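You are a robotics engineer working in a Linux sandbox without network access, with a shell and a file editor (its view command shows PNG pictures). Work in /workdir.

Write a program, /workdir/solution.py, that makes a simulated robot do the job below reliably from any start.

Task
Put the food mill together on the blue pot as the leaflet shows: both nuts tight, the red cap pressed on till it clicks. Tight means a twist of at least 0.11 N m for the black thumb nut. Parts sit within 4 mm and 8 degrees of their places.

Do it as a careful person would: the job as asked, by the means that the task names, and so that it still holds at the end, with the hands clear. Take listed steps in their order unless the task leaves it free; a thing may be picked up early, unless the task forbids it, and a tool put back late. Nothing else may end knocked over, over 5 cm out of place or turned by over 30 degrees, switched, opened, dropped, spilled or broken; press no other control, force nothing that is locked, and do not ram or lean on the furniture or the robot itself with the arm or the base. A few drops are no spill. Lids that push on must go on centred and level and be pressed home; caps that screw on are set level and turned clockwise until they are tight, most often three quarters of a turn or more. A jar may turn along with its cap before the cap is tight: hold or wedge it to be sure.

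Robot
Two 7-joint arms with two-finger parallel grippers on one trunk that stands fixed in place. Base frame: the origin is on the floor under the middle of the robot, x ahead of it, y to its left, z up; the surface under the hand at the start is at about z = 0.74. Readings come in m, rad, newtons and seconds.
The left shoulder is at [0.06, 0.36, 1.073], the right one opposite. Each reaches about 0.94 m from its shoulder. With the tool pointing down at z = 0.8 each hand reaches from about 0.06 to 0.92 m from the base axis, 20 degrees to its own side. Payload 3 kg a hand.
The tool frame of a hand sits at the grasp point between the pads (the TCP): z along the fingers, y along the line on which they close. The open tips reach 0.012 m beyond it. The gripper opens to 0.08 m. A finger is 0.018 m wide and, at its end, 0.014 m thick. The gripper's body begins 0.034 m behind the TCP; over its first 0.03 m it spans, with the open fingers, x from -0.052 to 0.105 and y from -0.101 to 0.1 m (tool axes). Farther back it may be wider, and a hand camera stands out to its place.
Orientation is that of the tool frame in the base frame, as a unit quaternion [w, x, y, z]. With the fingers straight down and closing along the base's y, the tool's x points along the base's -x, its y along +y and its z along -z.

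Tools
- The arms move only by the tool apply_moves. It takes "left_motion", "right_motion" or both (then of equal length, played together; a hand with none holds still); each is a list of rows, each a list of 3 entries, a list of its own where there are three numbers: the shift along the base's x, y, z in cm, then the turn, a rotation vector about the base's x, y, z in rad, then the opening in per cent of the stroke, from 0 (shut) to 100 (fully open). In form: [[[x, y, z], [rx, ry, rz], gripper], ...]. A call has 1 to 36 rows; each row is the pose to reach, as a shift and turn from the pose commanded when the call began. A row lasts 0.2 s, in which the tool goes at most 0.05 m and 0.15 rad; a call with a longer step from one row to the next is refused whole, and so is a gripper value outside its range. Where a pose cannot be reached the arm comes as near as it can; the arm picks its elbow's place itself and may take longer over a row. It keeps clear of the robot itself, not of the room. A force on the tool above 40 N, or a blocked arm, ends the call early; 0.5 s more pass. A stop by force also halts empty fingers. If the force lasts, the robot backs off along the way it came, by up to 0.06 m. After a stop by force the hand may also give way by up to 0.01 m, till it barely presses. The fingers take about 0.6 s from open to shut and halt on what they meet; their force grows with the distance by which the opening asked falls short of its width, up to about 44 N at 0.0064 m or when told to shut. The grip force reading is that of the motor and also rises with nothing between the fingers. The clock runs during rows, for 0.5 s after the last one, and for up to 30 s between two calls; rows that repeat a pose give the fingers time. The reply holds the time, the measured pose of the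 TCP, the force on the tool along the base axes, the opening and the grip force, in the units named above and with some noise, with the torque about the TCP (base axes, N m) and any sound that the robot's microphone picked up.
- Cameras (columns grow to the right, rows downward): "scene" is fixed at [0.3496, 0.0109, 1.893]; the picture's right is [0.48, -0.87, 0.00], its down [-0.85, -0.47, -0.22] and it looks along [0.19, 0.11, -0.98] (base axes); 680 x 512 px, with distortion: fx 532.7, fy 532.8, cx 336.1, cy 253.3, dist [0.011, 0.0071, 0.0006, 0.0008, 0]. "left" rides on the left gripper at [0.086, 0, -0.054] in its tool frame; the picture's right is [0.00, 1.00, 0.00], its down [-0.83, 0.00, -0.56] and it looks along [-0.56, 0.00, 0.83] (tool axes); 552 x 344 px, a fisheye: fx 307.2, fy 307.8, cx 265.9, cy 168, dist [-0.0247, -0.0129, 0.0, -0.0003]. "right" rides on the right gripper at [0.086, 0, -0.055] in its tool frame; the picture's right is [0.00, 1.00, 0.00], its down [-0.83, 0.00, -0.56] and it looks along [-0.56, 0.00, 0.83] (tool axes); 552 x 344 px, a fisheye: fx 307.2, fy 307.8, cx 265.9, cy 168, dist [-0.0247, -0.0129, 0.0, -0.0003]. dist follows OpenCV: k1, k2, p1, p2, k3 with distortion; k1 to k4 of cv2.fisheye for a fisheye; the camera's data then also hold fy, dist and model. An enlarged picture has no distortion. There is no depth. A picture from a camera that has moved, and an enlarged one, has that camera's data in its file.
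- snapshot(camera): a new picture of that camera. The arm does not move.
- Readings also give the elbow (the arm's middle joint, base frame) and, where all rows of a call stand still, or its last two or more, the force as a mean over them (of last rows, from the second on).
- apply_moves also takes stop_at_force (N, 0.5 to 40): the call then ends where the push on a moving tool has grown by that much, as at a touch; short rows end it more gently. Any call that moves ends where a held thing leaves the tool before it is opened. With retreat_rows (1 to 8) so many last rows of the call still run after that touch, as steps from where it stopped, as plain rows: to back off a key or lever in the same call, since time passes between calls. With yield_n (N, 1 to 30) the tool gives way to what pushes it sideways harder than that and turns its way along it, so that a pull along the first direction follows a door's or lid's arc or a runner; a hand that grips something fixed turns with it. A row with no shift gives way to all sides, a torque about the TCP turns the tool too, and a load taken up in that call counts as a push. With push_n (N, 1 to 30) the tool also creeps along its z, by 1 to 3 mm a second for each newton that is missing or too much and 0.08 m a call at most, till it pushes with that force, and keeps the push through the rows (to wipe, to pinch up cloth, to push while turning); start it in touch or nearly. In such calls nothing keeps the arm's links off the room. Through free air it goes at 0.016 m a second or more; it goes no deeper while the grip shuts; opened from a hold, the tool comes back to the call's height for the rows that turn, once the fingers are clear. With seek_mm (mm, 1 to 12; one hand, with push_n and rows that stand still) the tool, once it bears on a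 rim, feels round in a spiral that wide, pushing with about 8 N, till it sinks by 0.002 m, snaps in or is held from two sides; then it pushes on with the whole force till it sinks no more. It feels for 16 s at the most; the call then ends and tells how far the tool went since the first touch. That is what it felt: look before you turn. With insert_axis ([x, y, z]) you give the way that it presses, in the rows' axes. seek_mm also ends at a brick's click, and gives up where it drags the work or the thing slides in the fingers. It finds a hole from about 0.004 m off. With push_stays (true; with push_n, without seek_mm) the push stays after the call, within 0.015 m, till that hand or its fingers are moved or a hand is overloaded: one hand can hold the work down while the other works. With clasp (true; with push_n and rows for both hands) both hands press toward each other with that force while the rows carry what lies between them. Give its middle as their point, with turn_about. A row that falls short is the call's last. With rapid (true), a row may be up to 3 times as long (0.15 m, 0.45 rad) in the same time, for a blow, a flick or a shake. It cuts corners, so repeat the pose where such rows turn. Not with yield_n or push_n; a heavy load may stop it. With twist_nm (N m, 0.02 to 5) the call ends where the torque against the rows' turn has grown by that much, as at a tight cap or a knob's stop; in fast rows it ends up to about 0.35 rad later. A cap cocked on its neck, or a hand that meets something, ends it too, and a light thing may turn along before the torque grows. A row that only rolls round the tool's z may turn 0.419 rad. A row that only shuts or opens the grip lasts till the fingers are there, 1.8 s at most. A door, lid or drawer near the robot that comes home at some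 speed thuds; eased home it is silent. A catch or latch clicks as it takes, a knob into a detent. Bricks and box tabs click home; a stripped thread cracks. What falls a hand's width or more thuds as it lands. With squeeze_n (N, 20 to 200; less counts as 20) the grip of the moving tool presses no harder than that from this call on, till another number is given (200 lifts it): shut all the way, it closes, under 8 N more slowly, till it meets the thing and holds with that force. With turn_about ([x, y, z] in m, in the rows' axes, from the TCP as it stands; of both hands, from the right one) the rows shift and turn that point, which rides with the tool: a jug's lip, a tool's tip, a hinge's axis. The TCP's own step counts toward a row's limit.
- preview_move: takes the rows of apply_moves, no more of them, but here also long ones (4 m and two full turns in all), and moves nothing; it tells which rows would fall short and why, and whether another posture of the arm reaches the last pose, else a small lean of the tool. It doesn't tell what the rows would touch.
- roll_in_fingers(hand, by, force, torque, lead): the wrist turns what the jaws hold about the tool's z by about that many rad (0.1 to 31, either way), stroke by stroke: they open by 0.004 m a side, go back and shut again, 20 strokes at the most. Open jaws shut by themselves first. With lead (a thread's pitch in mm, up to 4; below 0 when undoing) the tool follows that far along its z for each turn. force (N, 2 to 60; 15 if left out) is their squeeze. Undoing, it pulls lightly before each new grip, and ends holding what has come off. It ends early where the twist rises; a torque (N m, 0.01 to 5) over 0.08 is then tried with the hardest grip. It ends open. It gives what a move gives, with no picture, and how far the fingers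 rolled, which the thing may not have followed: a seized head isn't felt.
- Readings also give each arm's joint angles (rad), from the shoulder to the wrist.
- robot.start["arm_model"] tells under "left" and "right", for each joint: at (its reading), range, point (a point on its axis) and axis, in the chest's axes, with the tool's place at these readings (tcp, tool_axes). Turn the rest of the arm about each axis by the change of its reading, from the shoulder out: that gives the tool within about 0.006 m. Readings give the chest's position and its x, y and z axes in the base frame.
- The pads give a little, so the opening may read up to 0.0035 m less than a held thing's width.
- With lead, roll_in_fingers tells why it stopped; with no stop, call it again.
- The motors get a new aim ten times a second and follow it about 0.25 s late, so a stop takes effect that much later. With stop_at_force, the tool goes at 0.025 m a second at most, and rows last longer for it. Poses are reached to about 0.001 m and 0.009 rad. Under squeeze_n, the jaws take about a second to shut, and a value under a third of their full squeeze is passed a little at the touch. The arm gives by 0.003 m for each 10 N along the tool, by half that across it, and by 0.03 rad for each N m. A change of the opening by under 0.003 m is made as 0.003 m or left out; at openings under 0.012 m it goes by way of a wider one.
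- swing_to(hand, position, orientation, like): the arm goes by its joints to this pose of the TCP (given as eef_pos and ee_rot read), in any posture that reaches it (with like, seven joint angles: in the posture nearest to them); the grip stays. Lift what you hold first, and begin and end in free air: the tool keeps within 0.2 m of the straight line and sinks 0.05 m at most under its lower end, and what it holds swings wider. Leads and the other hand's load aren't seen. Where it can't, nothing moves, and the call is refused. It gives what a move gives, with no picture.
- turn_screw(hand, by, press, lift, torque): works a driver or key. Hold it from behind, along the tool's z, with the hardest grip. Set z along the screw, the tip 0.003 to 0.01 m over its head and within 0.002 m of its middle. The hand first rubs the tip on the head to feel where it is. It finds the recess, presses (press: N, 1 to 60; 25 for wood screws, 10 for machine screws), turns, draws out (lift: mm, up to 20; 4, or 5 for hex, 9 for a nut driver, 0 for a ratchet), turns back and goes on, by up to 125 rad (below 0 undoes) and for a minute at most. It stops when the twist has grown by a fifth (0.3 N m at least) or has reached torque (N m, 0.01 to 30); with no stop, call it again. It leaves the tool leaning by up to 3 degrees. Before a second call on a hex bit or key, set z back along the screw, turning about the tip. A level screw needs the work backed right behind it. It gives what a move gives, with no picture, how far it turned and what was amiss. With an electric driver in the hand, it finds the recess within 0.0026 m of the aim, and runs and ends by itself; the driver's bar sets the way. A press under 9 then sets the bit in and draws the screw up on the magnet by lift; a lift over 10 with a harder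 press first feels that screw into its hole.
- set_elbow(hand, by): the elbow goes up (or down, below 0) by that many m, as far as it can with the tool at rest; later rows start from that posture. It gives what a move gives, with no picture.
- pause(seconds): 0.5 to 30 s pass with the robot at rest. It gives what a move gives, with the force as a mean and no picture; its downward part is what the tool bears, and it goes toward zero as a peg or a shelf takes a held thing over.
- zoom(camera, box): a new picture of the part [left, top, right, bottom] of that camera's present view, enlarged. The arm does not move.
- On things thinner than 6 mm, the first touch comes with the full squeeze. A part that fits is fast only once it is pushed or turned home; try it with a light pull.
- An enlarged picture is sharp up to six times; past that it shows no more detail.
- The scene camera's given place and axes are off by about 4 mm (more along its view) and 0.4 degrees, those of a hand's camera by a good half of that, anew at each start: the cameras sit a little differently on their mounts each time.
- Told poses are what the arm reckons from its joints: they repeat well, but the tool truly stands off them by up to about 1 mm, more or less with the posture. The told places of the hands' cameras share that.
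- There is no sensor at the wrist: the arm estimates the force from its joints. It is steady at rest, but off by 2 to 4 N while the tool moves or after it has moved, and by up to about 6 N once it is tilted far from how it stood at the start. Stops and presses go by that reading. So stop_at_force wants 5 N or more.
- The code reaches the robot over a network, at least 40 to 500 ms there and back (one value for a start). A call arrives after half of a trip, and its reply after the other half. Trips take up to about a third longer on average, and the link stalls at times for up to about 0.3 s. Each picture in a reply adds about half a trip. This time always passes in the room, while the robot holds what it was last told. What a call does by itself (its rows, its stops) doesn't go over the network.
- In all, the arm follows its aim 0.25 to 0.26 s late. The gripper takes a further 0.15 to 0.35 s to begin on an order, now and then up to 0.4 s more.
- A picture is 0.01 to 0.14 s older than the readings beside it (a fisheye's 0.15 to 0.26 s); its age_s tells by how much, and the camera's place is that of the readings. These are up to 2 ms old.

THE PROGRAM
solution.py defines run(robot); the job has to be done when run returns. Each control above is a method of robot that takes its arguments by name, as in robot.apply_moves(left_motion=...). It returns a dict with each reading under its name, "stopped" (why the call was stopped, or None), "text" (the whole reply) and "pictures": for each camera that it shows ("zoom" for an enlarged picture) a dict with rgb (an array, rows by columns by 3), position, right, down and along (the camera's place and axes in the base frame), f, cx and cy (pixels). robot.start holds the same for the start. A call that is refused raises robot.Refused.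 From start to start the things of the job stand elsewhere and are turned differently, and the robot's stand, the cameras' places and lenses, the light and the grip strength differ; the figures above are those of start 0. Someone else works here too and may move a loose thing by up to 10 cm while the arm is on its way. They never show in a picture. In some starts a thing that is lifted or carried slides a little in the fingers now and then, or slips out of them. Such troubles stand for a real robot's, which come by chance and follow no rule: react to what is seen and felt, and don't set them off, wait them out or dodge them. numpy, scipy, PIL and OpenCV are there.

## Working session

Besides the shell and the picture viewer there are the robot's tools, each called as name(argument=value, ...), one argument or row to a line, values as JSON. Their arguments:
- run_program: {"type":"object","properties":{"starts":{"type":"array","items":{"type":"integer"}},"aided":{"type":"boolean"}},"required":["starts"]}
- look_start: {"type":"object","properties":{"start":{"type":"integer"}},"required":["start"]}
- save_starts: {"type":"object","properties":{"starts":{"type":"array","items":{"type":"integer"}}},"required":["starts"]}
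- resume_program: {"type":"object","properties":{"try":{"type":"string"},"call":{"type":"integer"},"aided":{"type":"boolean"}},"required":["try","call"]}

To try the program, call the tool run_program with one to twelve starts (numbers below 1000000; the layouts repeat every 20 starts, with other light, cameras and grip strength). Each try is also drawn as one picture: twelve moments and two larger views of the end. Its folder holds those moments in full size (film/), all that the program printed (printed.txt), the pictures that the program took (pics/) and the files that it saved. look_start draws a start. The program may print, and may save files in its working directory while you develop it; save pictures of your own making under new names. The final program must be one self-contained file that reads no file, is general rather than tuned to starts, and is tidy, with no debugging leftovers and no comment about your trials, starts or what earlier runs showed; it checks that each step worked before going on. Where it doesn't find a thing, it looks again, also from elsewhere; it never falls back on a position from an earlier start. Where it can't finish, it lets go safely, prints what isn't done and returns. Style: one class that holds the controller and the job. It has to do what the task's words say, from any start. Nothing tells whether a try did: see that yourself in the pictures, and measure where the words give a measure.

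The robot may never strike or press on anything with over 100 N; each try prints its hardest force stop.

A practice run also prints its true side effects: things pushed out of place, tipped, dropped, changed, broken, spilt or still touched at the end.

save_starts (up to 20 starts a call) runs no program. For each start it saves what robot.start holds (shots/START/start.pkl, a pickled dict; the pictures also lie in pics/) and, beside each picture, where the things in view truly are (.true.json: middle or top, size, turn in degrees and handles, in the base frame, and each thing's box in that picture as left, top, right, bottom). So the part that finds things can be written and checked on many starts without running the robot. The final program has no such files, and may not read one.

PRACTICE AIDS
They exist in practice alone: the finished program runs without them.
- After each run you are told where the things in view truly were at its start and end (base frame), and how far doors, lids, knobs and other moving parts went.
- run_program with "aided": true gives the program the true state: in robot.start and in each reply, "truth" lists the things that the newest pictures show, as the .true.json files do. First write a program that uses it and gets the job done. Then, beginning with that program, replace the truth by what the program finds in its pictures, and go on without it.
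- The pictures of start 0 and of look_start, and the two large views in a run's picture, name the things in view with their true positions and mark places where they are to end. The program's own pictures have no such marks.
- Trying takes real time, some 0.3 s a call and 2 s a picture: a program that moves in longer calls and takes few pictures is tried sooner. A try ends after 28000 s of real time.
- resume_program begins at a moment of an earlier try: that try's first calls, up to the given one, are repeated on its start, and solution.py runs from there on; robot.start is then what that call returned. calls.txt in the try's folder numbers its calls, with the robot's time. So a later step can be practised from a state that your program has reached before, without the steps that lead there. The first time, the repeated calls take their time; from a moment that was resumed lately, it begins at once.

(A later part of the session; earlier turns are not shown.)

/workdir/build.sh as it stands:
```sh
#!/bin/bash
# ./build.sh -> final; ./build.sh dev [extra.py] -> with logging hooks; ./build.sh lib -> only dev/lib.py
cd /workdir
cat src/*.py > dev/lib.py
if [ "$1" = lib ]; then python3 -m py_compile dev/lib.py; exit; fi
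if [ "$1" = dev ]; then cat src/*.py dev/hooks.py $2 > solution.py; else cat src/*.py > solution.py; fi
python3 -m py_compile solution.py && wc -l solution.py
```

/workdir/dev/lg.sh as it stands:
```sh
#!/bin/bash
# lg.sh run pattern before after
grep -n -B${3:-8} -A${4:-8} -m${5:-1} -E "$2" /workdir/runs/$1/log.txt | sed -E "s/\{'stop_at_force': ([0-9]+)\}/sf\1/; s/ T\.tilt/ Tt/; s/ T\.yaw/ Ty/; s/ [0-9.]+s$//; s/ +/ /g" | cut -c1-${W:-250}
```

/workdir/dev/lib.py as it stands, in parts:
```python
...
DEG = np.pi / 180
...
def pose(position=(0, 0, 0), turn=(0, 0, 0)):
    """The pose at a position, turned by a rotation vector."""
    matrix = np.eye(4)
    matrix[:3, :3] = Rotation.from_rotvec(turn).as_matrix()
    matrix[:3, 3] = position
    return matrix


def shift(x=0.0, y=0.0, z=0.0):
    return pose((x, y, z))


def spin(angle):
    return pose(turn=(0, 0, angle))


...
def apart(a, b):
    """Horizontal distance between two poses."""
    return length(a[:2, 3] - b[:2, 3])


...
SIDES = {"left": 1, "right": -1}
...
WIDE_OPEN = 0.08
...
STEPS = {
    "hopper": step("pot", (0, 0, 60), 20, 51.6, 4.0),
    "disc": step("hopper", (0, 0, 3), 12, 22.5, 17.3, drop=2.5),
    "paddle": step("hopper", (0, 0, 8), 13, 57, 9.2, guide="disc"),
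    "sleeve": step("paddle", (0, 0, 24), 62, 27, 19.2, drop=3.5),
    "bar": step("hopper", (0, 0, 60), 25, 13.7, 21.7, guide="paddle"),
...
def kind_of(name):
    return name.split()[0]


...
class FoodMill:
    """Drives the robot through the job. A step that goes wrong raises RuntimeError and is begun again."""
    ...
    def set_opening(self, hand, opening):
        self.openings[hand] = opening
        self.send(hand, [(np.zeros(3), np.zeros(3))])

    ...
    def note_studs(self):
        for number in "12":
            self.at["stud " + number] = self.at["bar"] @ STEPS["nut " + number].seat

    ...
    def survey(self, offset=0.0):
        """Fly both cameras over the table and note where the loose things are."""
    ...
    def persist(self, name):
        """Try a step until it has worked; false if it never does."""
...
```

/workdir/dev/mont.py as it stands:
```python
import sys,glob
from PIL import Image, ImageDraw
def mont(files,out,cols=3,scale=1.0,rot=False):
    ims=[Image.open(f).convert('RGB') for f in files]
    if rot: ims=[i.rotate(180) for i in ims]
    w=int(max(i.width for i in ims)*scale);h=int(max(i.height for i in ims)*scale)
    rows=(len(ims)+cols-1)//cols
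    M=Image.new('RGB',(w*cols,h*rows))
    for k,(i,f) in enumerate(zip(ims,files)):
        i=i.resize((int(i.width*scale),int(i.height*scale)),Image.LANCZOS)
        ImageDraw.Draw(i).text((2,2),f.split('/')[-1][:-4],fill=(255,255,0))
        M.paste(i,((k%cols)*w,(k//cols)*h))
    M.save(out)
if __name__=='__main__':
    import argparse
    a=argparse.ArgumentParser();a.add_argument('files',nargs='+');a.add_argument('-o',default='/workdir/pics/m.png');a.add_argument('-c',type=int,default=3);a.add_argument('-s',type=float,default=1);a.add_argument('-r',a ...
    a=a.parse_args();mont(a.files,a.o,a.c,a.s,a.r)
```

```bash
cd /workdir && python3 dev/mont.py runs/047_start205/film/11_*.png runs/047_start206/film/11_*.png -c 2 -s 1.2 -o pics/m2.png; cat src/35_survey.py; sed -n 1,191p src/30_vision.py | sed -n 95,191p
```

```text
# --------------------------------------------------------------- table map
# Wide pictures are laid flat on planes at several heights and averaged. What
# truly lies at a height agrees between the pictures; prints and shadows fade.

TABLE = 0.74
BOARD = 8 * MM
CELL = 2 * MM
BINS = 8
ON_THE_POT = {"hopper": 60 * MM, "bar": 120 * MM}
TINTS = {"nut": (-0.33, -0.33, -0.33), "cap": (1.0, -1.0, 0.0), "sleeve": (-0.5, 0.0, 1.5)}


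def table_map(shots, low, high):
    """Edge directions and tints of a region; shots are pairs of a picture and its camera."""
    x, y = np.meshgrid(np.arange(low[0], high[0], CELL), np.arange(low[1], high[1], CELL))
    grid = np.stack([x, y, np.full(x.shape, TABLE)], -1)
    angles = np.arange(BINS) * 2 * np.pi / BINS
    sheets = []
    for picture, camera in shots:
        pixels = fisheye_pixels(picture, carry(inverse(camera), grid)).astype(np.float32)
        clear = (picture["rgb"].shape[1] - 2, picture["cy"] + 0.22 * picture["f"])
        valid = (pixels > 1).all(-1) & (pixels < clear).all(-1)
        valid &= length(grid[..., :2] - camera[:2, 3]) < camera[2, 3] - TABLE
        sharp = 0.4 * CELL * picture["f"] / (camera[2, 3] - TABLE)
        rgb = cv2.remap(cv2.GaussianBlur(picture["rgb"], (0, 0), sharp), pixels[..., 0], pixels[..., 1],
                        cv2.INTER_LINEAR, borderMode=cv2.BORDER_REPLICATE)
        tone = np.log(rgb.astype(np.float32) + 8)
        edges = np.maximum(edge_field(tone) @ np.float32([np.cos(angles), np.sin(angles)]), 0) ** 3
        tints = (tone - np.log(cv2.medianBlur(rgb, 31).astype(np.float32) + 8)) @ np.float32([*TINTS.values()]).T
        layers = np.dstack([edges, np.clip(tints, 0, 1), np.ones(x.shape)]) * valid[..., None] * 255
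        sheets.append((layers.astype(np.uint8), camera[:3, 3]))
    return SimpleNamespace(sheets=sheets, low=np.array(low), size=x.shape, planes={})


def plane(table, height):
    """The averaged layers at a height over the table."""
    key = round(height / (4 * MM))
    if key not in table.planes:
        total = 0
        for layers, eye in table.sheets:
            scale = 1 - key * 4 * MM / (eye[2] - TABLE)
            warp = np.c_[np.eye(2) * scale, (eye[:2] - table.low) / CELL * (1 - scale)]
            total = total + cv2.warpAffine(layers, warp, table.size[::-1]).astype(np.uint16)
        mean = total[..., :-1] * np.float32(255) / (total[..., -1:] + np.float32(150))
        table.planes[key] = np.ascontiguousarray(mean.astype(np.uint8).transpose(2, 0, 1))
    return table.planes[key]


def peaks(table, score, count):
    """Places of the highest peaks of a score map, with their cells."""
    rows, columns = np.nonzero((score == cv2.dilate(score, np.ones((15, 15), np.uint8))) & (score > 0))
    order = np.argsort(-score[rows, columns])[:count]
    return [(table.low + CELL * np.array([columns[i], rows[i]]), (rows[i], columns[i])) for i in order]


def rest_poses(kind):
    """The ways in which a part commonly stands, relative to the table under it."""
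    if kind == "leaflet":
        return [spin(turn) for turn in np.arange(-30, 31, 1.0) * DEG]
    part = SHAPES[kind]
    stances = [shift(z=z) for z in (0, BOARD)]
    if kind in ON_THE_POT:
        stances += [shift(z=ON_THE_POT[kind])]
    if kind == "paddle":
        stances += [shift(z=11 * MM)] + [
            pose((0, 0, z * MM), side * lean * DEG * np.array([np.cos(axis * DEG), np.sin(axis * DEG), 0]))
            for lean, axis, z in ((12, 118, 2), (19, 97, 6), (24, 107, 6)) for side in (-1, 1)]
    step = (7 if kind == "paddle" else 5) * MM / part.radius
    return [spin(turn) @ stance for turn in np.arange(0, part.period or step, step) for stance in stances]


def outline_matches(table, kind, count=6):
    """The likeliest poses of a part, each with its score; every stretch of its outline counts."""
    edges = SHAPES[kind].edges
    edges = edges[(edges[:, 6] == 0) & (np.abs(edges[:, 5]) < 0.9) & (edges[:, 2] > 0.5 * MM)]
    edges = edges[np.linspace(0, len(edges) - 1, 72).astype(int)]
    stances = rest_poses(kind)
    rows, columns = table.size
    best, which = np.zeros(table.size, np.float32), np.zeros(table.size, int)
    for number, stance in enumerate(stances):
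        points, along = carry(stance, edges[:, :3]), edges[:, 3:6] @ stance[:3, :3].T
        bins = np.round((np.arctan2(along[:, 1], along[:, 0]) / np.pi + 0.5) * BINS).astype(int) % BINS
        sums = np.full((8, rows, columns), 40, np.uint16)
        for i, (x, y) in enumerate(np.round(points[:, :2] / CELL).astype(int)):
            if abs(x) < columns and abs(y) < rows:
                source = plane(table, points[i, 2])[bins[i], max(y, 0):rows + min(y, 0), max(x, 0):columns + min(x, 0)]
                sums[i // 9, max(-y, 0):rows + min(-y, 0), max(-x, 0):columns + min(-x, 0)] += source
        product = sums.prod(0, dtype=np.float32)
        which[product > best] = number
        best = np.maximum(best, product)
    score = best ** (1 / 8) / (255 * 9)
    return [(score[cell], shift(*place, TABLE) @ stances[which[cell]]) for place, cell in peaks(table, score, count)]


def tint_matches(table, kind, count=25):
    """The likeliest places of a small part, each with its score."""
    height = BOARD / 2 + 0.7 * SHAPES[kind].height
    layer = plane(table, height)[BINS + list(TINTS).index(kind)].astype(np.float32) / 255
    around = np.max([np.roll(cv2.blur(layer, (5, 5)), (round(11 * np.cos(turn)), round(11 * np.sin(turn))), (0, 1))
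                     for turn in np.arange(12) * 30 * DEG], 0)
    score = cv2.GaussianBlur(layer, (0, 0), 2.5) - 0.6 * around
    return [(score[cell], shift(*place, TABLE + BOARD / 2)) for place, cell in peaks(table, score, count)]


def free_spots(table, places, earlier):
    """Flat, empty spots amid the things, each with the radius of its room."""
    outline = np.array([*places, *(spot for spot, _ in earlier)])
    inside = np.zeros(table.size, np.uint8)
    cv2.fillConvexPoly(inside, cv2.convexHull(((outline - table.low) / CELL).astype(np.int32)), 1)
    busy = np.maximum(plane(table, 0)[:BINS].max(0), plane(table, BOARD)[:BINS].max(0)) > 60
    room = cv2.distanceTransform((~busy).astype(np.uint8), cv2.DIST_L2, 5) * CELL * inside
    rows, columns = np.nonzero(room[::10, ::10] > 25 * MM)
    return [(table.low + CELL * 10 * np.array([column, row]), room[10 * row, 10 * column])
            for row, column in zip(rows, columns)]
    """The best step from a pose within a spread, by breeding from coarse to fine."""
    random = np.random.default_rng(0)
    lever = np.r_[1, 1, 1, np.full(3, length(carry(inverse(frame) @ start, part.cloud)).max())]
    grain = np.clip((spread * lever).max() / 6, 0.2 * MM, part.radius / 18)
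    steps = random.uniform(-1, 1, (tries, 6)) * spread
    steps[0] = 0
    best = steps[0]
    for generation in range(9):
        if generation % 3 == 0:
            loose = generation == 0 and spread[3:].max() > 20 * DEG
            seen = [visible(part, moved(start, best[None], frame)[0], view) | loose for view in views]
        poses = moved(start, steps, frame)
        thin = 1 + len(steps) // 5000
        score = sum(agreement(part.edges[shown][::thin], poses, view, grain) for view, shown in zip(views, seen))
        parents = steps[np.argsort(-score)[:max(12, len(steps) // (20 if generation < 2 else 10))]]
        best = parents[0]
        count = max(300, len(steps) // 2)
        jitter = random.normal(size=(count, 6)) * np.minimum(grain * 1.2 / lever, spread / 2)
        children = parents[random.integers(len(parents), size=count)] + jitter
        steps = np.vstack([parents, np.clip(children, -spread, spread)])
        if generation >= 2:
            grain = max(grain * 0.72, 0.12 * MM)
    return best


def nearest_edges(view, pixels, normals, reach):
    """Along each normal, the offset of the likeliest edge and its contrast."""
    offsets = np.arange(-reach - 1.5, reach + 1.6, 0.5)
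    profile = 0
    for slide in (-2, -1, 0, 1, 2):
        spots = (pixels + slide * normals[:, ::-1] * [1, -1])[:, None] + offsets[:, None] * normals[:, None]
        spots = spots.astype(np.float32)
        profile = profile + cv2.remap(view.rgb.astype(np.float32), spots[..., 0], spots[..., 1], cv2.INTER_LINEAR,
                                      borderMode=cv2.BORDER_REPLICATE) / 5
    slope = length(profile[:, 4:] - profile[:, :-4])
    contrast = slope / length(profile[:, 4:] + profile[:, :-4] + 40) * 2
    offsets = offsets[3:-3]
    before, here, after = slope[:, :-2], slope[:, 1:-1], slope[:, 2:]
    peaks = (here >= before) & (here > after)
    merit = peaks * np.minimum(contrast[:, 1:-1], 0.15) * np.exp(-(offsets / reach) ** 2)
    row, pick = np.arange(len(pixels)), merit.argmax(1)
    bend = np.minimum((before - 2 * here + after)[row, pick], -1e-6)
    return offsets[pick] + 0.25 * (before - after)[row, pick] / bend, (peaks * contrast[:, 1:-1])[row, pick]


def polish(part, start, step, views, spread, frame):
    """Draw a step onto the nearest edges; returns the pose and which edge samples were found."""
    probes = np.vstack([np.zeros(6), np.eye(6) * 1e-5])
    for turn, reach in enumerate((5, 4, 3, 2.5, 2.5, 2.5)):
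        poses = moved(start, step + probes, frame)
        if turn in (0, 3):
            seen = [part.edges[visible(part, poses[0], view)] for view in views]
        normal, target, found = np.diag(spread ** -2), -step / spread ** 2, []
        for view, edges in zip(views, seen):
            if len(edges) < 8:
                continue
            pixels, normals = project(edges, poses, view)
            offset, contrast = nearest_edges(view, pixels[0], normals[0], reach)
            slope = ((pixels[1:] - pixels[0]) * normals[0]).sum(-1).T / 1e-5
            weight = contrast ** 2 / (contrast ** 2 + 0.05 ** 2) / (1 + (offset / (0.3 * reach)) ** 2) ** 2 / 4
            normal = normal + slope.T @ (slope * weight[:, None])
            target = target + slope.T @ (weight * offset)
            found.extend((np.abs(offset) < 1.3) & (contrast > 0.03))
        step = step + np.linalg.solve(normal, target)
    return moved(start, step[None], frame)[0], found


def fit(part, start, views, spread, frame=None, tries=1500):
    """Fit a part's pose to views; returns it with the share of its edges that were found.

    The spread bounds the shift and turn from start, along the axes of the frame
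    (by default the base's axes, at the part's middle). Views from different
    places never quite agree, so the edges are counted in each by itself.
    """
    spread = np.maximum(np.asarray(spread, float), 1e-7)
    frame = pose(carry(start, part.middle)) if frame is None else frame
    at, found = polish(part, start, search(part, start, views, spread, frame, tries), views, spread, frame)
    if len(views) > 1:
        play = np.r_[np.full(3, 0.1 * MM), np.full(3, 1e-7)]
        found = [hit for view in views for hit in polish(part, at, np.zeros(6), [view], play, frame)[1]]
    return at, (np.mean(found) if len(found) >= 20 else 0.0)


def looks_like(kind, at, view):
    """Tell the small round parts apart by their colour."""
    if kind not in ("nut", "cap", "sleeve"):
        return True
    part = SHAPES[kind]
    points = carry(inverse(view.camera), carry(at, part.middle))
    middle, size = points[:2] / points[2] * view.f + view.centre, 10 * MM / points[2] * view.f
    rows, columns = np.indices(view.rgb.shape[:2])[:, ::4, ::4]
    radius, colours = np.hypot(columns - middle[0], rows - middle[1]) / size, view.rgb[::4, ::4]
    if not (radius < 0.8).any():
        return False
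    own, around = (np.median(colours[zone], 0) + 1.0 for zone in (radius < 0.8, radius > 1.7))
    red, dark = own[0] * own[2] > 1.6 * own[1] ** 2, own[1] < 0.62 * around[1]
    return {"cap": red, "nut": dark and not red, "sleeve": not red and own[2] > 0.62 * around[2]}[kind]
```

View /workdir/pics/m2.png

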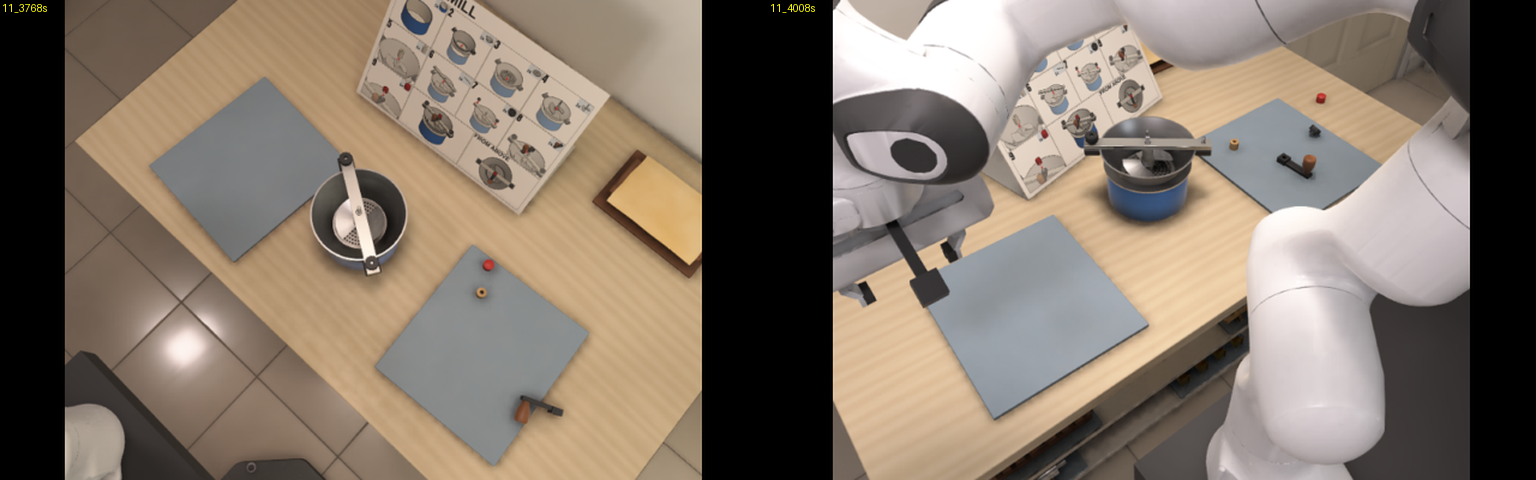

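```bash
cd /workdir && W=420 dev/lg.sh 043_start189 "isn't tight" 10 22 1 | cut -c1-420; cat > dev/fresh.py <<'EOF'
def fresh(spy, seated):
    """A FoodMill for a resumed try: the seated parts come from the truth."""
    pics, truth = {}, {}
    for cam in ('left', 'right', 'scene'):
        r = spy.snapshot(camera=cam); pics[cam] = r['pictures'][cam]
        for t in r['truth']: truth[(t['name'], round(t['centre'][0], 2), round(t['centre'][1], 2))] = t
    spy.start = dict(spy.pause(seconds=0.5), pictures=pics)
    m = FoodMill(spy); m.seated = list(seated); T = list(truth.values())
    for name in seated:
        t = max((t for t in T if t['name'].endswith(kind_of(name))), key=lambda t: t['centre'][2])
        m.at[name] = pose((*t['centre'][:2], t['foot_top_z'][0]), (0, 0, t['yaw'] * DEG))
        if name == 'crank': m.at[name] = m.at[name] @ shift(-0.029)
    if 'bar' in seated:
        if 'nut 1' in seated and apart(m.at['bar'] @ STEPS['nut 1'].seat, m.at['nut 1']) > 0.02: m.at['bar'] = m.at['bar'] @ spin(np.pi)
        m.note_studs()
    for h in SIDES: m.set_opening(h, WIDE_OPEN)
    return m
EOF
cat > /tmp/x.py <<'EOF'
MAX_TROUBLES = 2
def dev_main(spy):
    m = fresh(spy, ['pot', 'hopper', 'disc', 'paddle', 'sleeve', 'bar', 'nut 1'])
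    m.survey(); m.persist('nut 2')
EOF
cat dev/fresh.py /tmp/x.py > /tmp/extra.py; ./build.sh dev /tmp/extra.py; awk '$4=="roll_in_fingers"' runs/047_start206/calls.txt; sed -n 255,330p runs/047_start206/calls.txt | awk '{printf "%s:%s:%s ", $1,$2,substr($4,1,4)}'; echo; awk '$4=="swing_to"' runs/047_start205/calls.txt | head -8 | tr '\n' ' '
```

```text
316-tighten #505 t=1013.9 cpu=154 nut 1
317- fit154 #509 nut q=0.67 at [658.4 332.4 874.7] moved [-0.1 0.8 0.2] tilt 1.3 yaw 0.6 err [-0.4 0.3 0.7] Tt 0 Ty -120.0
318- fit155 #511 nut q=0.68 at [658.6 332.4 874.6] moved [ 0.1 -0.1 -0. ] tilt 1.2 yaw 0.5 err [-0.3 0.3 0.6] Tt 0 Ty -120.0
319- #513 t=1029.2 l [658.2 332.6 889.6] w 0.0388 F [-2.1, -1.7, 1.0] M [0.11, -0.32, 0.06] sf8 
320- #515 t=1093.8 l [657. 331.2 885.6] w 0.0374 F [-0.8, 0.1, 0.3] M [0.02, -0.2, -0.14] {'hand': 'left', 'by': 20, 'force': 15, 'torque': 0.2, 'lead': 1} fingers rolled: 18.675 | strokes: 7
321- #516 t=1155.0 l [657.5 330.3 882.6] w 0.0374 F [-0.8, 0.6, -0.1] M [-0.13, -0.08, -0.19] {'hand': 'left', 'by': 20, 'force': 15, 'torque': 0.2, 'lead': 1} fingers rolled: 15.708 | strokes: 6
322- #517 t=1189.5 l [657.4 330.8 882.1] w 0.0367 F [-0.1, -0.4, -0.1] M [0.13, -0.22, -0.13] {'hand': 'left', 'by': 20, 'force': 15, 'torque': 0.2, 'lead': 1} fingers rolled: 3.648 | strokes: 4 | stopped: the twist at the wrist rose to the torque asked for | STOP the twist at the wrist rose to the torque asked for
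323- #518 t=1226.9 l [659.7 327.2 880.7] w 0.0 F [1.3, -1.1, 0.1] M [0.16, 0.1, 0.03] {'hand': 'left', 'by': 20, 'force': 15, 'torque': 0.2, 'lead': 1} fingers rolled: 2.513 | strokes: 5 | stopped: the grip shut on nothing | STOP the grip shut on nothing
324-find_mill #520 t=1229.6 cpu=156
325- fit156 #525 bar on hopper q=0.96 at [667.1 230.3 860.5] moved [ 3. -4.1 0. ] tilt 0.4 yaw 81.3 
326:!! nut 1: nut 1 isn't tight yet
327-recover #525 t=1239.1 cpu=157
328-find_mill #525 t=1239.1 cpu=157
329- fit157 #529 bar on hopper q=0.99 at [666.8 230.4 860. ] moved [-0.3 0.1 -0.5] tilt 0.3 yaw 81.3 
330-install #529 t=1245.2 cpu=157 nut 1 J [[-0.098, 0.347, 0.353], [-0.075, -0.525, -0.614]]
331- fit158 #533 nut q=0.73 at [681.6 327.1 868.8] moved [ 1.1 -0.5 -5.8] tilt 0.8 yaw -8.8 err [-0.2 0.1 0.8] Tt 0 Ty -159.0
332- fit159 #533 nut q=0.78 at [682.1 327.1 868.4] moved [ 1.5 -0.5 -6.2] tilt 0.3 yaw -8.7 err [0.2 0.1 0.4] Tt 0 Ty -159.0
333-tighten #533 t=1251.8 cpu=159 nut 1
334- fit160 #537 nut q=0.75 at [682.6 327.5 868.1] moved [ 0.5 0.4 -0.3] tilt 0.7 yaw -8.2 err [0.6 0.4 0.1] Tt 0 Ty -159.0
335- fit161 #539 nut q=0.72 at [682.6 327.4 867.9] moved [-0.1 -0.1 -0.1] tilt 0.7 yaw -8.5 err [ 0.5 0.3 -0.1] Tt 0 Ty -159.0
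336- #541 t=1269.3 l [683.1 326.8 882.2] w 0.0388 F [-0.4, -0.8, 1.6] M [0.04, -0.08, -0.03] sf8 
337- #543 t=1282.8 l [683.9 327. 882.6] w 0.0371 F [-0.1, -0.4, -0.2] M [0.01, -0.14, -0.09] {'hand': 'left', 'by': 20, 'force': 15, 'torque': 0.2, 'lead': 1} fingers rolled: 0.035 | strokes: 2 | stopped: the twist at the wrist rose to the torque asked for | STOP the twist at the wrist rose to the torque asked for
338- #544 t=1294.3 l [683.8 326.7 882.8] w 0.036 F [0.2, 0.1, -0.6] M [-0.06, -0.08, -0.15] {'hand': 'left', 'by': 20, 'force': 15, 'torque': 0.2, 'lead': 1} fingers rolled: 0.035 | strokes: 2 | stopped: the twist at the wrist rose to the torque asked for | STOP the twist at the wrist rose to the torque asked for
339-find_mill #546 t=1297.2 cpu=161
340- fit162 #550 bar on hopper q=0.98 at [666.6 230.1 859.6] moved [-0.2 -0.4 -0.9] tilt 0.2 yaw 80.3 
341- fit163 #554 nut q=0.71 at [683.8 327.4 868.2] moved [-0.2 0.6 -0.3] tilt 0.9 yaw -10.9 err [0.8 0.3 0.2] Tt 0 Ty -160.0
342- fit164 #556 nut q=0.54 at [683.7 327.2 868.1] moved [-0.1 -0.2 -0.1] tilt 1.0 yaw -10.8 err [0.7 0.1 0.1] Tt 0 Ty -160.0
343-install #556 t=1315.9 cpu=163 nut 2 J [[-0.529, 0.51, 0.63], [-0.075, -0.525, -0.614]]
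344- fit165 #560 nut q=0.69 at [499.3 -38.9 748.7] moved [1.3 1.1 4.7] tilt 1.1 yaw 11.4 err [-0.7 0.9 0.7] Tt 0 Ty 41.0
345- fit166 #560 nut q=0.72 at [499.5 -38.9 748.7] moved [1.5 1.1 4.7] tilt 1.5 yaw 11.6 err [-0.6 0.9 0.7] Tt 0 Ty 41.0
346- fit167 #560 nut q=0.49 at [499.3 -39.2 769. ] moved [1.3 0.8 9. ] tilt 179.5 yaw 51.7 err [-0.6 0.8 5. ] Tt 0 Ty 41.0
347- fit168 #560 nut q=0.36 at [489.7 -38.1 762.9] moved [-0.3 1.9 7.9] tilt 112.4 yaw 1.6 err [-3. 1. 3.9] Tt 0 Ty 41.0
348- fit169 #560 nut q=0.31 at [492.1 -42.5 761.6] moved [-0.2 3.1 6.6] tilt 118.3 yaw 28.6 err [-1.3 -0. 1.8] Tt 0 Ty 41.0
1663 solution.py
265 574.6 s roll_in_fingers
266 633.9 s roll_in_fingers
267 666.8 s roll_in_fingers
268 678.1 s roll_in_fingers
255:495.9:zoom 256:499.9:appl 257:500.2:zoom 258:502.8:appl 259:503.1:zoom 260:506.0:appl 261:506.3:zoom 262:508.7:appl 263:511.8:appl 264:513.1:appl 265:574.6:roll 266:633.9:roll 267:666.8:roll 268:678.1:roll 269:679.5:appl 270:681.1:appl 271:685.0:appl 272:685.3:zoom 273:687.8:appl 274:688.1:zoom 275:692.0:appl 276:692.3:zoom 277:694.8:appl 278:695.1:zoom 279:698.4:appl 280:698.7:zoom 281:702.8:appl 282:707.8:appl 283:708.1:zoom 284:711.0:appl 285:711.3:zoom 286:723.4:appl 287:723.7:zoom 288:725.4:appl 289:728.4:appl 290:729.9:appl 291:732.1:appl 292:735.7:appl 293:743.4:appl 294:747.4:appl 295:748.8:appl 296:750.1:appl 297:753.9:appl 298:758.5:appl 299:758.8:zoom 300:761.7:appl 301:762.0:zoom 302:772.1:appl 303:772.4:zoom 304:775.3:appl 305:775.8:zoom 306:784.4:appl 307:784.7:snap 308:786.8:appl 309:787.1:snap 310:788.8:appl 311:789.1:snap 312:791.4:appl 313:791.7:snap 314:793.5:appl 315:793.7:snap 316:795.7:appl 317:796.0:snap 318:799.6:appl 319:804.2:swin 320:807.6:appl 321:807.9:snap 322:810.0:appl 323:810.3:snap 324:812.1:appl 325:812.4:snap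 326:814.7:appl 327:815.0:snap 328:816.7:appl 329:817.0:snap 330:818.9:appl 
17 25.0 s swing_to 486 1320.1 s swing_to 634 1606.8 s swing_to 652 1654.5 s swing_to 795 1944.3 s swing_to 877 2098.9 s swing_to 953 2263.8 s swing_to 1047 2435.8 s swing_to 
```

resume_program(
  try="047_start206",
  call=297,
  aided=true,
)

```text
start 206: the program ran to its end; ended at 955 s after 106 calls; force stops 0; side effects: none; picture: runs/048_start206/film.png
truly, at the start (base frame, m): blue enamel pot middle [0.565, 0.161, 0.78], turned -27.0 degrees; mill hopper middle [0.53, 0.447, 0.788], turned -115.0 degrees; sieve disc middle [0.607, -0.229, 0.757], turned 152.0 degrees; mill paddle middle [0.56, -0.06, 0.794], turned -90.0 degrees; spacer sleeve middle [0.327, 0.142, 0.754], turned -40.0 degrees; cross bar middle [0.344, 0.496, 0.752], turned 100.0 degrees; mill crank middle [0.439, -0.111, 0.771], turned -175.0 degrees; black thumb nut middle [0.308, -0.198, 0.752], turned -87.0 degrees; black thumb nut middle [0.653, -0.058, 0.748], turned 29.0 degrees; red spindle cap middle [0.569, -0.334, 0.749], turned 51.0 degrees; paddle board middle [0.48, -0.125, 0.752], turned -90.0 degrees; food mill leaflet middle [0.832, 0.17, 0.873], turned -76.0 degrees; hopper board middle [0.478, 0.473, 0.744], turned -92.0 degrees
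truly, at the end (base frame, m): blue enamel pot middle [0.565, 0.16, 0.78], turned -27.0 degrees; mill hopper middle [0.565, 0.16, 0.841], turned -128.0 degrees; sieve disc middle [0.564, 0.16, 0.812], turned -175.0 degrees; mill paddle middle [0.565, 0.16, 0.85], turned -128.0 degrees; spacer sleeve middle [0.564, 0.161, 0.845], turned -55.0 degrees; cross bar middle [0.564, 0.16, 0.864], turned 52.0 degrees; mill crank middle [0.439, -0.11, 0.771], turned -172.0 degrees; black thumb nut middle [0.486, -0.131, 0.756], turned -1.0 degrees; black thumb nut middle [0.625, 0.238, 0.876], turned 19.0 degrees; red spindle cap middle [0.569, -0.334, 0.749], turned 51.0 degrees; paddle board middle [0.481, -0.125, 0.752], turned -90.0 degrees; hopper board middle [0.478, 0.473, 0.744], turned -92.0 degrees
nut 2: the nut 2 slipped out of the fingers
nut 2: no hand can take the nut 2
end t=954.3 calls=106 cpu=36 real=167
```

```bash
cd /workdir && sed -E 's/ +/ /g' runs/048_start206/log.txt | cut -c1-200 | tail -n 62; sed -n 330,420p runs/047_start206/calls.txt | awk '{printf "%s:%s:%s ", $1,$2,substr($4,1,4)}'
```

```text
 fit1 #9 fingers q=0.95 at [ 457.9 -320.4 1043.9] moved [-1.3 -0.1 6.9] tilt 158.1 yaw 0.8 0.3s
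 #22 t=782.6 r [ 360. -630.2 1060.2] w 0.0796 F [2.5, -0.6, 0.2] M [0.17, 0.27, 0.0] {'hand': 'right', 'position': [0.36, -0.63, 1.06], 'orientation': [0.0, 0.0, 1.0, 0.0], 'like': [-0.73, -0.5, 0.0, 
 fit2 #25 fingers q=0.90 at [ 458.7 119.5 1039. ] moved [-0.1 -0.1 2.3] tilt 158.1 yaw -0.8 0.3s
 {'pot': [565.0, 160.0, 740.0], 'hopper': [565.0, 160.0, 800.0], 'disc': [564.0, 160.0, 803.0], 'paddle': [565.0, 160.0, 807.0], 'sleeve': [564.0, 161.0, 831.0], 'bar': [564.0, 160.0, 860.0], 'nut 1':
install #42 t=806.0 cpu=8 nut 2 J [[-0.497, 0.555, 0.29], [-0.846, -0.429, 0.108]]
 fit3 #47 nut q=0.25 at [ 391.1 -233.6 748.6] moved [1.1 0.4 4.6] tilt 2.2 yaw -11.0 err [ 0.2 -1.9 -3.4] T.tilt 90 T.yaw -16.0 0.4s
 fit4 #47 nut q=0.29 at [ 389.3 -234. 749.9] moved [-0.7 -0. 5.9] tilt 6.7 yaw -11.7 err [-0.7 -2.1 -2.2] T.tilt 90 T.yaw -16.0 0.5s
 fit5 #47 nut q=0.29 at [ 389.7 -231.7 769. ] moved [-0.3 2.3 9. ] tilt 168.2 yaw -92.7 err [-0.3 -0.9 1.2] T.tilt 90 T.yaw -16.0 0.5s
 fit6 #47 nut q=0.28 at [ 381.7 -234.3 761.4] moved [-0.3 -0.3 6.4] tilt 106.9 yaw -12.1 err [-1.6 -2.1 -0.9] T.tilt 90 T.yaw -16.0 0.5s
 fit7 #47 nut q=0.29 at [ 390.2 -239.9 756.1] moved [ 5.9 -0.2 1.1] tilt 88.3 yaw 61.2 err [ 1.8 -0.3 -3.6] T.tilt 90 T.yaw -16.0 0.5s
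 fit8 #47 nut q=0.42 at [ 392.8 -238.7 748.7] moved [ 2.8 3.3 -6.3] tilt 86.1 yaw 88.0 err [ 3.4 1.1 -10.8] T.tilt 90 T.yaw -16.0 0.5s
 fit9 #47 nut q=0.26 at [ 397.8 -237.7 761.1] moved [2.2 1.9 6.1] tilt 77.3 yaw 157.2 err [-0.5 -3.2 2.9] T.tilt 90 T.yaw -16.0 0.5s
 fit10 #47 nut q=0.32 at [ 401.5 -230.3 752.3] moved [ 3.5 3.7 -2.7] tilt 63.7 yaw -178.8 err [ 3.4 0.8 -4.2] T.tilt 90 T.yaw -16.0 0.5s
 fit11 #47 nut q=0.65 at [ 393.4 -224.5 760. ] moved [-2.2 3.9 5. ] tilt 90.5 yaw -110.0 err [ 0.1 -0.1 -0. ] T.tilt 90 T.yaw -16.0 0.5s
 fit12 #47 nut q=0.81 at [ 393.3 -224.5 760. ] moved [3.3 1.5 5. ] tilt 90.1 yaw -109.8 err [ 0.1 -0.2 0. ] T.tilt 90 T.yaw -16.0 0.5s
 fit13 #47 nut q=0.28 at [ 383.3 -229.5 763.2] moved [-1. -1.2 8.2] tilt 117.4 yaw -29.0 err [-1. -0. -0.5] T.tilt 90 T.yaw -16.0 0.5s
plan_fitting #47 t=822.0 cpu=14 nut 2
plan_transfer #47 t=822.0 cpu=14 nut 2
 -> right pitch/yaw at pick [24.2 -6.7 0. ] 74 goal (array([ 500. , -220. , 743.6]), 27)
pick #47 t=822.0 cpu=15 nut 2 right
 fit14 #49 nut q=0.79 at [ 393.5 -224.1 760.1] moved [0.2 0.3 0. ] tilt 90.8 yaw -110.1 err [ 0.3 0.2 -0. ] T.tilt 90 T.yaw -16.0 0.1s
 #51 t=838.2 r [ 390.6 -235.3 763.5] w 0.0385 F [-0.9, -0.7, 0.0] M [0.19, 0.15, -0.03] {'stop_at_force': 8} 
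set_down #53 t=841.8 cpu=15
 #54 t=845.0 r [ 500.6 -221.9 855.2] w 0.0 F [0.1, -0.3, 2.1] M [-0.02, -0.08, 0.09] heard: thud | STOP stopped in row 12 (right hand): the held thing left the tool; the commanded pose | HEARD 'thud'
!! nut 2: the nut 2 slipped out of the fingers
recover #54 t=845.0 cpu=15
find_mill #55 t=846.4 cpu=15
 fit15 #60 bar on hopper q=0.99 at [564.8 159.6 859.7] moved [ 0.8 -0.4 -0.3] tilt 0.3 yaw 51.9 0.6s
install #60 t=858.0 cpu=16 nut 2 J [[-0.375, 0.126, 0.798], [-1.22, -0.473, 0.456]]
 fit16 #65 nut q=0.00 at [ 391.9 -226.4 762.5] moved [-1.6 -2.3 2.4] tilt 90.4 yaw -114.8 err [ -96.4 -103.1 6.4] T.tilt 180 T.yaw -1.0 0.5s
 fit17 #65 nut q=0.00 at [ 390.8 -240.2 744.5] moved [-0.6 -8.3 0.5] tilt 5.3 yaw 6.7 err [ -95.9 -109.4 -3.5] T.tilt 180 T.yaw -1.0 0.5s
 fit18 #65 nut q=0.00 at [ 392. -241.2 758.8] moved [ 0.7 -9.4 -1.2] tilt 175.3 yaw -158.1 err [ -94.1 -109.6 -5.2] T.tilt 180 T.yaw -1.0 0.5s
 fit19 #65 nut q=0.00 at [ 377.5 -239.2 745.9] moved [-5.8 -7.4 -9.1] tilt 65.5 yaw 18.9 err [-101.9 -105.3 -6.8] T.tilt 180 T.yaw -1.0 0.5s
 fit20 #65 nut q=0.00 at [ 384.6 -244.2 747.4] moved [-1.1 -6.7 -7.6] tilt 66.6 yaw 28.4 err [ -94.7 -110.2 -5.4] T.tilt 180 T.yaw -1.0 0.5s
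 fit21 #65 nut q=0.00 at [ 389.2 -245.4 758.2] moved [-2.1 -5.5 3.2] tilt 114.5 yaw 100.5 err [ -97.4 -107.1 -1.1] T.tilt 180 T.yaw -1.0 0.5s
 fit22 #65 nut q=0.03 at [ 395.7 -250.4 760.8] moved [ -1.3 -12.9 5.8] tilt 65.6 yaw 127.0 err [ -94.7 -113.6 8.1] T.tilt 180 T.yaw -1.0 0.6s
 fit23 #65 nut q=0.00 at [ 391.4 -228. 757. ] moved [-8. 3.9 2. ] tilt 113.2 yaw -152.9 err [-101.4 -99.8 -2.2] T.tilt 180 T.yaw -1.0 0.5s
 fit24 #65 nut q=0.03 at [ 397.1 -239.3 746.3] moved [ 0.1 -13.1 -8.7] tilt 82.1 yaw -140.7 err [ -94.8 -113.6 -8.6] T.tilt 180 T.yaw -1.0 0.5s
 fit25 #65 nut q=0.00 at [ 387.2 -234.2 766.9] moved [ -4.1 -10.4 11.9] tilt 114.7 yaw -66.5 err [ -96. -109.9 7.6] T.tilt 180 T.yaw -1.0 0.6s
 fit26 #65 nut q=0.04 at [ 389.3 -236.5 764. ] moved [ 3.6 -10.3 9. ] tilt 91.5 yaw -72.0 err [ -94. -113. 7.8] T.tilt 180 T.yaw -1.0 0.5s
 fit27 #69 nut q=0.03 at [ 394.9 -226.9 760.5] moved [ 1.4 -2.8 0.4] tilt 90.4 yaw -122.1 err [ -93.1 -103.7 4.4] T.tilt 180 T.yaw -1.0 0.4s
 fit28 #69 nut q=0.05 at [ 396.4 -240. 753. ] moved [ 5.1 -8.2 9. ] tilt 6.5 yaw -0.4 err [ -90.2 -109.6 4.9] T.tilt 180 T.yaw -1.0 0.4s
 fit29 #69 nut q=0.03 at [ 396.4 -238.9 765.7] moved [ 5. -7.1 5.7] tilt 176.0 yaw 162.5 err [ -89.6 -107.4 1.7] T.tilt 180 T.yaw -1.0 0.5s
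 fit30 #69 nut q=0.04 at [ 392.1 -241. 762.7] moved [ 8.8 -9.2 7.7] tilt 86.5 yaw 0.6 err [ -85.9 -109.9 7.2] T.tilt 180 T.yaw -1.0 0.5s
 fit31 #69 nut q=0.04 at [ 389.6 -251.8 765.8] moved [ 3.9 -14.3 10.8] tilt 110.9 yaw 84.3 err [ -94.5 -113.6 6.9] T.tilt 180 T.yaw -1.0 0.5s
 fit32 #69 nut q=0.04 at [ 398.4 -247.2 762.8] moved [ 7. -7.4 7.8] tilt 116.7 yaw 91.9 err [ -87.9 -109.1 3.2] T.tilt 180 T.yaw -1.0 0.5s
 fit33 #69 nut q=0.05 at [ 395.4 -248.9 757.6] moved [ -1.6 -11.4 2.6] tilt 66.4 yaw 122.4 err [ -94.4 -111.6 4.8] T.tilt 180 T.yaw -1.0 0.5s
 fit34 #69 nut q=0.05 at [ 407.6 -241.8 760.7] moved [ 8.3 -9.9 5.7] tilt 67.6 yaw 179.9 err [ -85.7 -109.7 7.8] T.tilt 180 T.yaw -1.0 0.5s
 fit35 #69 nut q=0.05 at [ 395.4 -235. 760.7] moved [-1.6 -8.8 5.7] tilt 67.1 yaw -118.1 err [ -92.7 -111.1 7.8] T.tilt 180 T.yaw -1.0 0.5s
 fit36 #69 nut q=0.08 at [ 397.9 -230.2 759.2] moved [ 6.6 -6.4 4.2] tilt 63.1 yaw -82.9 err [ -87.9 -106.3 6.9] T.tilt 180 T.yaw -1.0 0.5s
 fit37 #69 nut q=0.05 at [ 390.1 -235.8 757.6] moved [ 4.4 -9.6 2.6] tilt 75.4 yaw -61.8 err [ -93.7 -112.2 3.6] T.tilt 180 T.yaw -1.0 0.5s
survey #69 t=884.9 cpu=28 0.03
 #83 t=915.9 r [ 359.8 -629.9 1060.2] w 0.08 F [-0.6, 0.6, 0.7] M [-0.07, 0.01, 0.07] {'hand': 'right', 'position': [0.36, -0.63, 1.06], 'orientation': [0.0, 0.0, 1.0, 0.0], 'like': [-0.73, -0.5, 0.0,
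 {'pot': [566.0, 160.0, 740.0], 'hopper': [566.0, 160.0, 800.0], 'disc': [565.0, 160.0, 803.0], 'paddle': [566.0, 160.0, 807.0], 'sleeve': [565.0, 161.0, 831.0], 'bar': [565.0, 160.0, 860.0], 'nut 1':
 fit38 #106 nut q=0.57 at [ 485.7 -130.2 742.5] moved [-4.3 1.8 -1.5] tilt 2.3 yaw -0.5 err [-0.4 0.6 -5.5] T.tilt 180 T.yaw -1.0 0.3s
 fit39 #106 nut q=0.71 at [ 484.6 -130.8 743.5] moved [-5.4 1.2 -0.5] tilt 1.8 yaw -0.7 err [-1.2 0.3 -4.5] T.tilt 180 T.yaw -1.0 0.3s
 fit40 #106 nut q=0.81 at [ 485.2 -130.6 764.1] moved [-4.8 1.4 4.1] tilt 178.2 yaw 58.8 err [-1. 0.3 0.1] T.tilt 180 T.yaw -1.0 0.4s
plan_fitting #106 t=954.3 cpu=35 nut 2
plan_transfer #106 t=954.3 cpu=35 nut 2
make_room #106 t=954.3 cpu=36 nut 2 0.0
!! nut 2: no hand can take the nut 2
!! end t=954.3 calls=106 cpu=36 real=167
330:818.9:appl 331:819.2:snap 332:821.4:appl 333:821.6:snap 334:823.6:appl 335:823.9:snap 336:825.6:appl 337:825.9:snap 338:834.8:appl 339:839.1:appl 340:839.4:zoom 341:842.4:appl 342:842.6:zoom 343:853.6:appl 344:853.9:zoom 345:855.6:appl 346:858.6:appl 347:860.0:appl 348:862.1:appl 349:865.2:appl 350:866.6:appl 351:870.4:appl 352:875.4:appl 353:875.7:zoom 354:878.2:appl 355:878.5:zoom 356:883.5:appl 357:888.0:appl 358:888.2:zoom 359:891.2:appl 360:891.5:zoom 361:902.0:appl 362:902.3:zoom 363:905.2:appl 364:905.5:zoom 365:913.9:appl 366:914.2:snap 367:916.2:appl 368:916.5:snap 369:918.3:appl 370:918.6:snap 371:920.9:appl 372:921.2:snap 373:923.0:appl 374:923.2:snap 375:925.2:appl 376:925.5:snap 377:930.1:appl 378:935.8:swin 379:939.8:appl 380:940.0:snap 381:942.2:appl 382:942.5:snap 383:944.4:appl 384:944.7:snap 385:946.9:appl 386:947.1:snap 387:948.9:appl 388:949.2:snap 389:951.1:appl 390:951.4:snap 391:953.7:appl 392:954.0:snap 393:956.0:appl 394:956.3:snap 395:958.0:appl 396:958.3:snap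 397:967.0:appl 398:971.6:appl 399:971.9:zoom 400:974.9:appl 401:975.2:zoom 402:985.2:appl 403:985.5:zoom 404:988.4:appl 405:988.7:zoom 406:998.0:appl 407:998.3:zoom 408:1001.3:appl 409:1001.6:zoom 410:1010.6:appl 411:1011.0:zoom 412:1013.9:appl 413:1014.2:zoom 414:1022.9:appl 415:1023.2:zoom 416:1026.1:appl 417:1026.4:zoom 418:1035.7:appl 419:1036.0:zoom 420:1038.9:appl 
```

```bash
cd /workdir; ls; ls src dev old | head -100; wc -l src/*; cat build.sh
```

```text
__pycache__
build.sh
dev
log.txt
old
pics
runs
shots
solution.py
src
start0
summ.py
dev:
__pycache__
base.py
cal.py
calib.py
coll.py
data.py
dims.py
droptest.py
e1.py
e2.py
e3.py
e4.py
e5.py
e6.py
e7.py
ed.py
fing.py
fits.py
fresh.py
hooks.py
ins.py
lg.sh
lib.py
meas.py
mont.py
mounts.pkl
mounts2.pkl
nuts.py
slides.py
stress.py
stress2.py
stress3.py
stress4.py
t1.py
t10.py
t11.py
t12.py
t2.py
t20.py
t21.py
t22.py
t23.py
t24.py
t25.py
t3.py
t30.py
t31.py
t4.py
t40.py
t41.py
t5.py
t50.py
t51.py
t52.py
t53.py
t54.py
t55.py
t56.py
t57.py
t58.py
t59.py
t6.py
t60.py
t7.py
t8.py
t9.py
v.py

old:
50_job_v1.py
50_job_v2.py
solution_037.py
solution_047.py
src_023
src_024
src_030
src_033
src_034
src_037
src_047

src:
10_geometry.py
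20_models.py
30_vision.py
35_survey.py
40_arms.py
45_steps.py
50_job.py
   84 src/10_geometry.py
  205 src/20_models.py
  191 src/30_vision.py
  116 src/35_survey.py
   76 src/40_arms.py
  123 src/45_steps.py
  768 src/50_job.py
 1563 total
#!/bin/bash
# ./build.sh -> final; ./build.sh dev [extra.py] -> with logging hooks; ./build.sh lib -> only dev/lib.py
cd /workdir
cat src/*.py > dev/lib.py
if [ "$1" = lib ]; then python3 -m py_compile dev/lib.py; exit; fi
if [ "$1" = dev ]; then cat src/*.py dev/hooks.py $2 > solution.py; else cat src/*.py > solution.py; fi
python3 -m py_compile solution.py && wc -l solution.py
```

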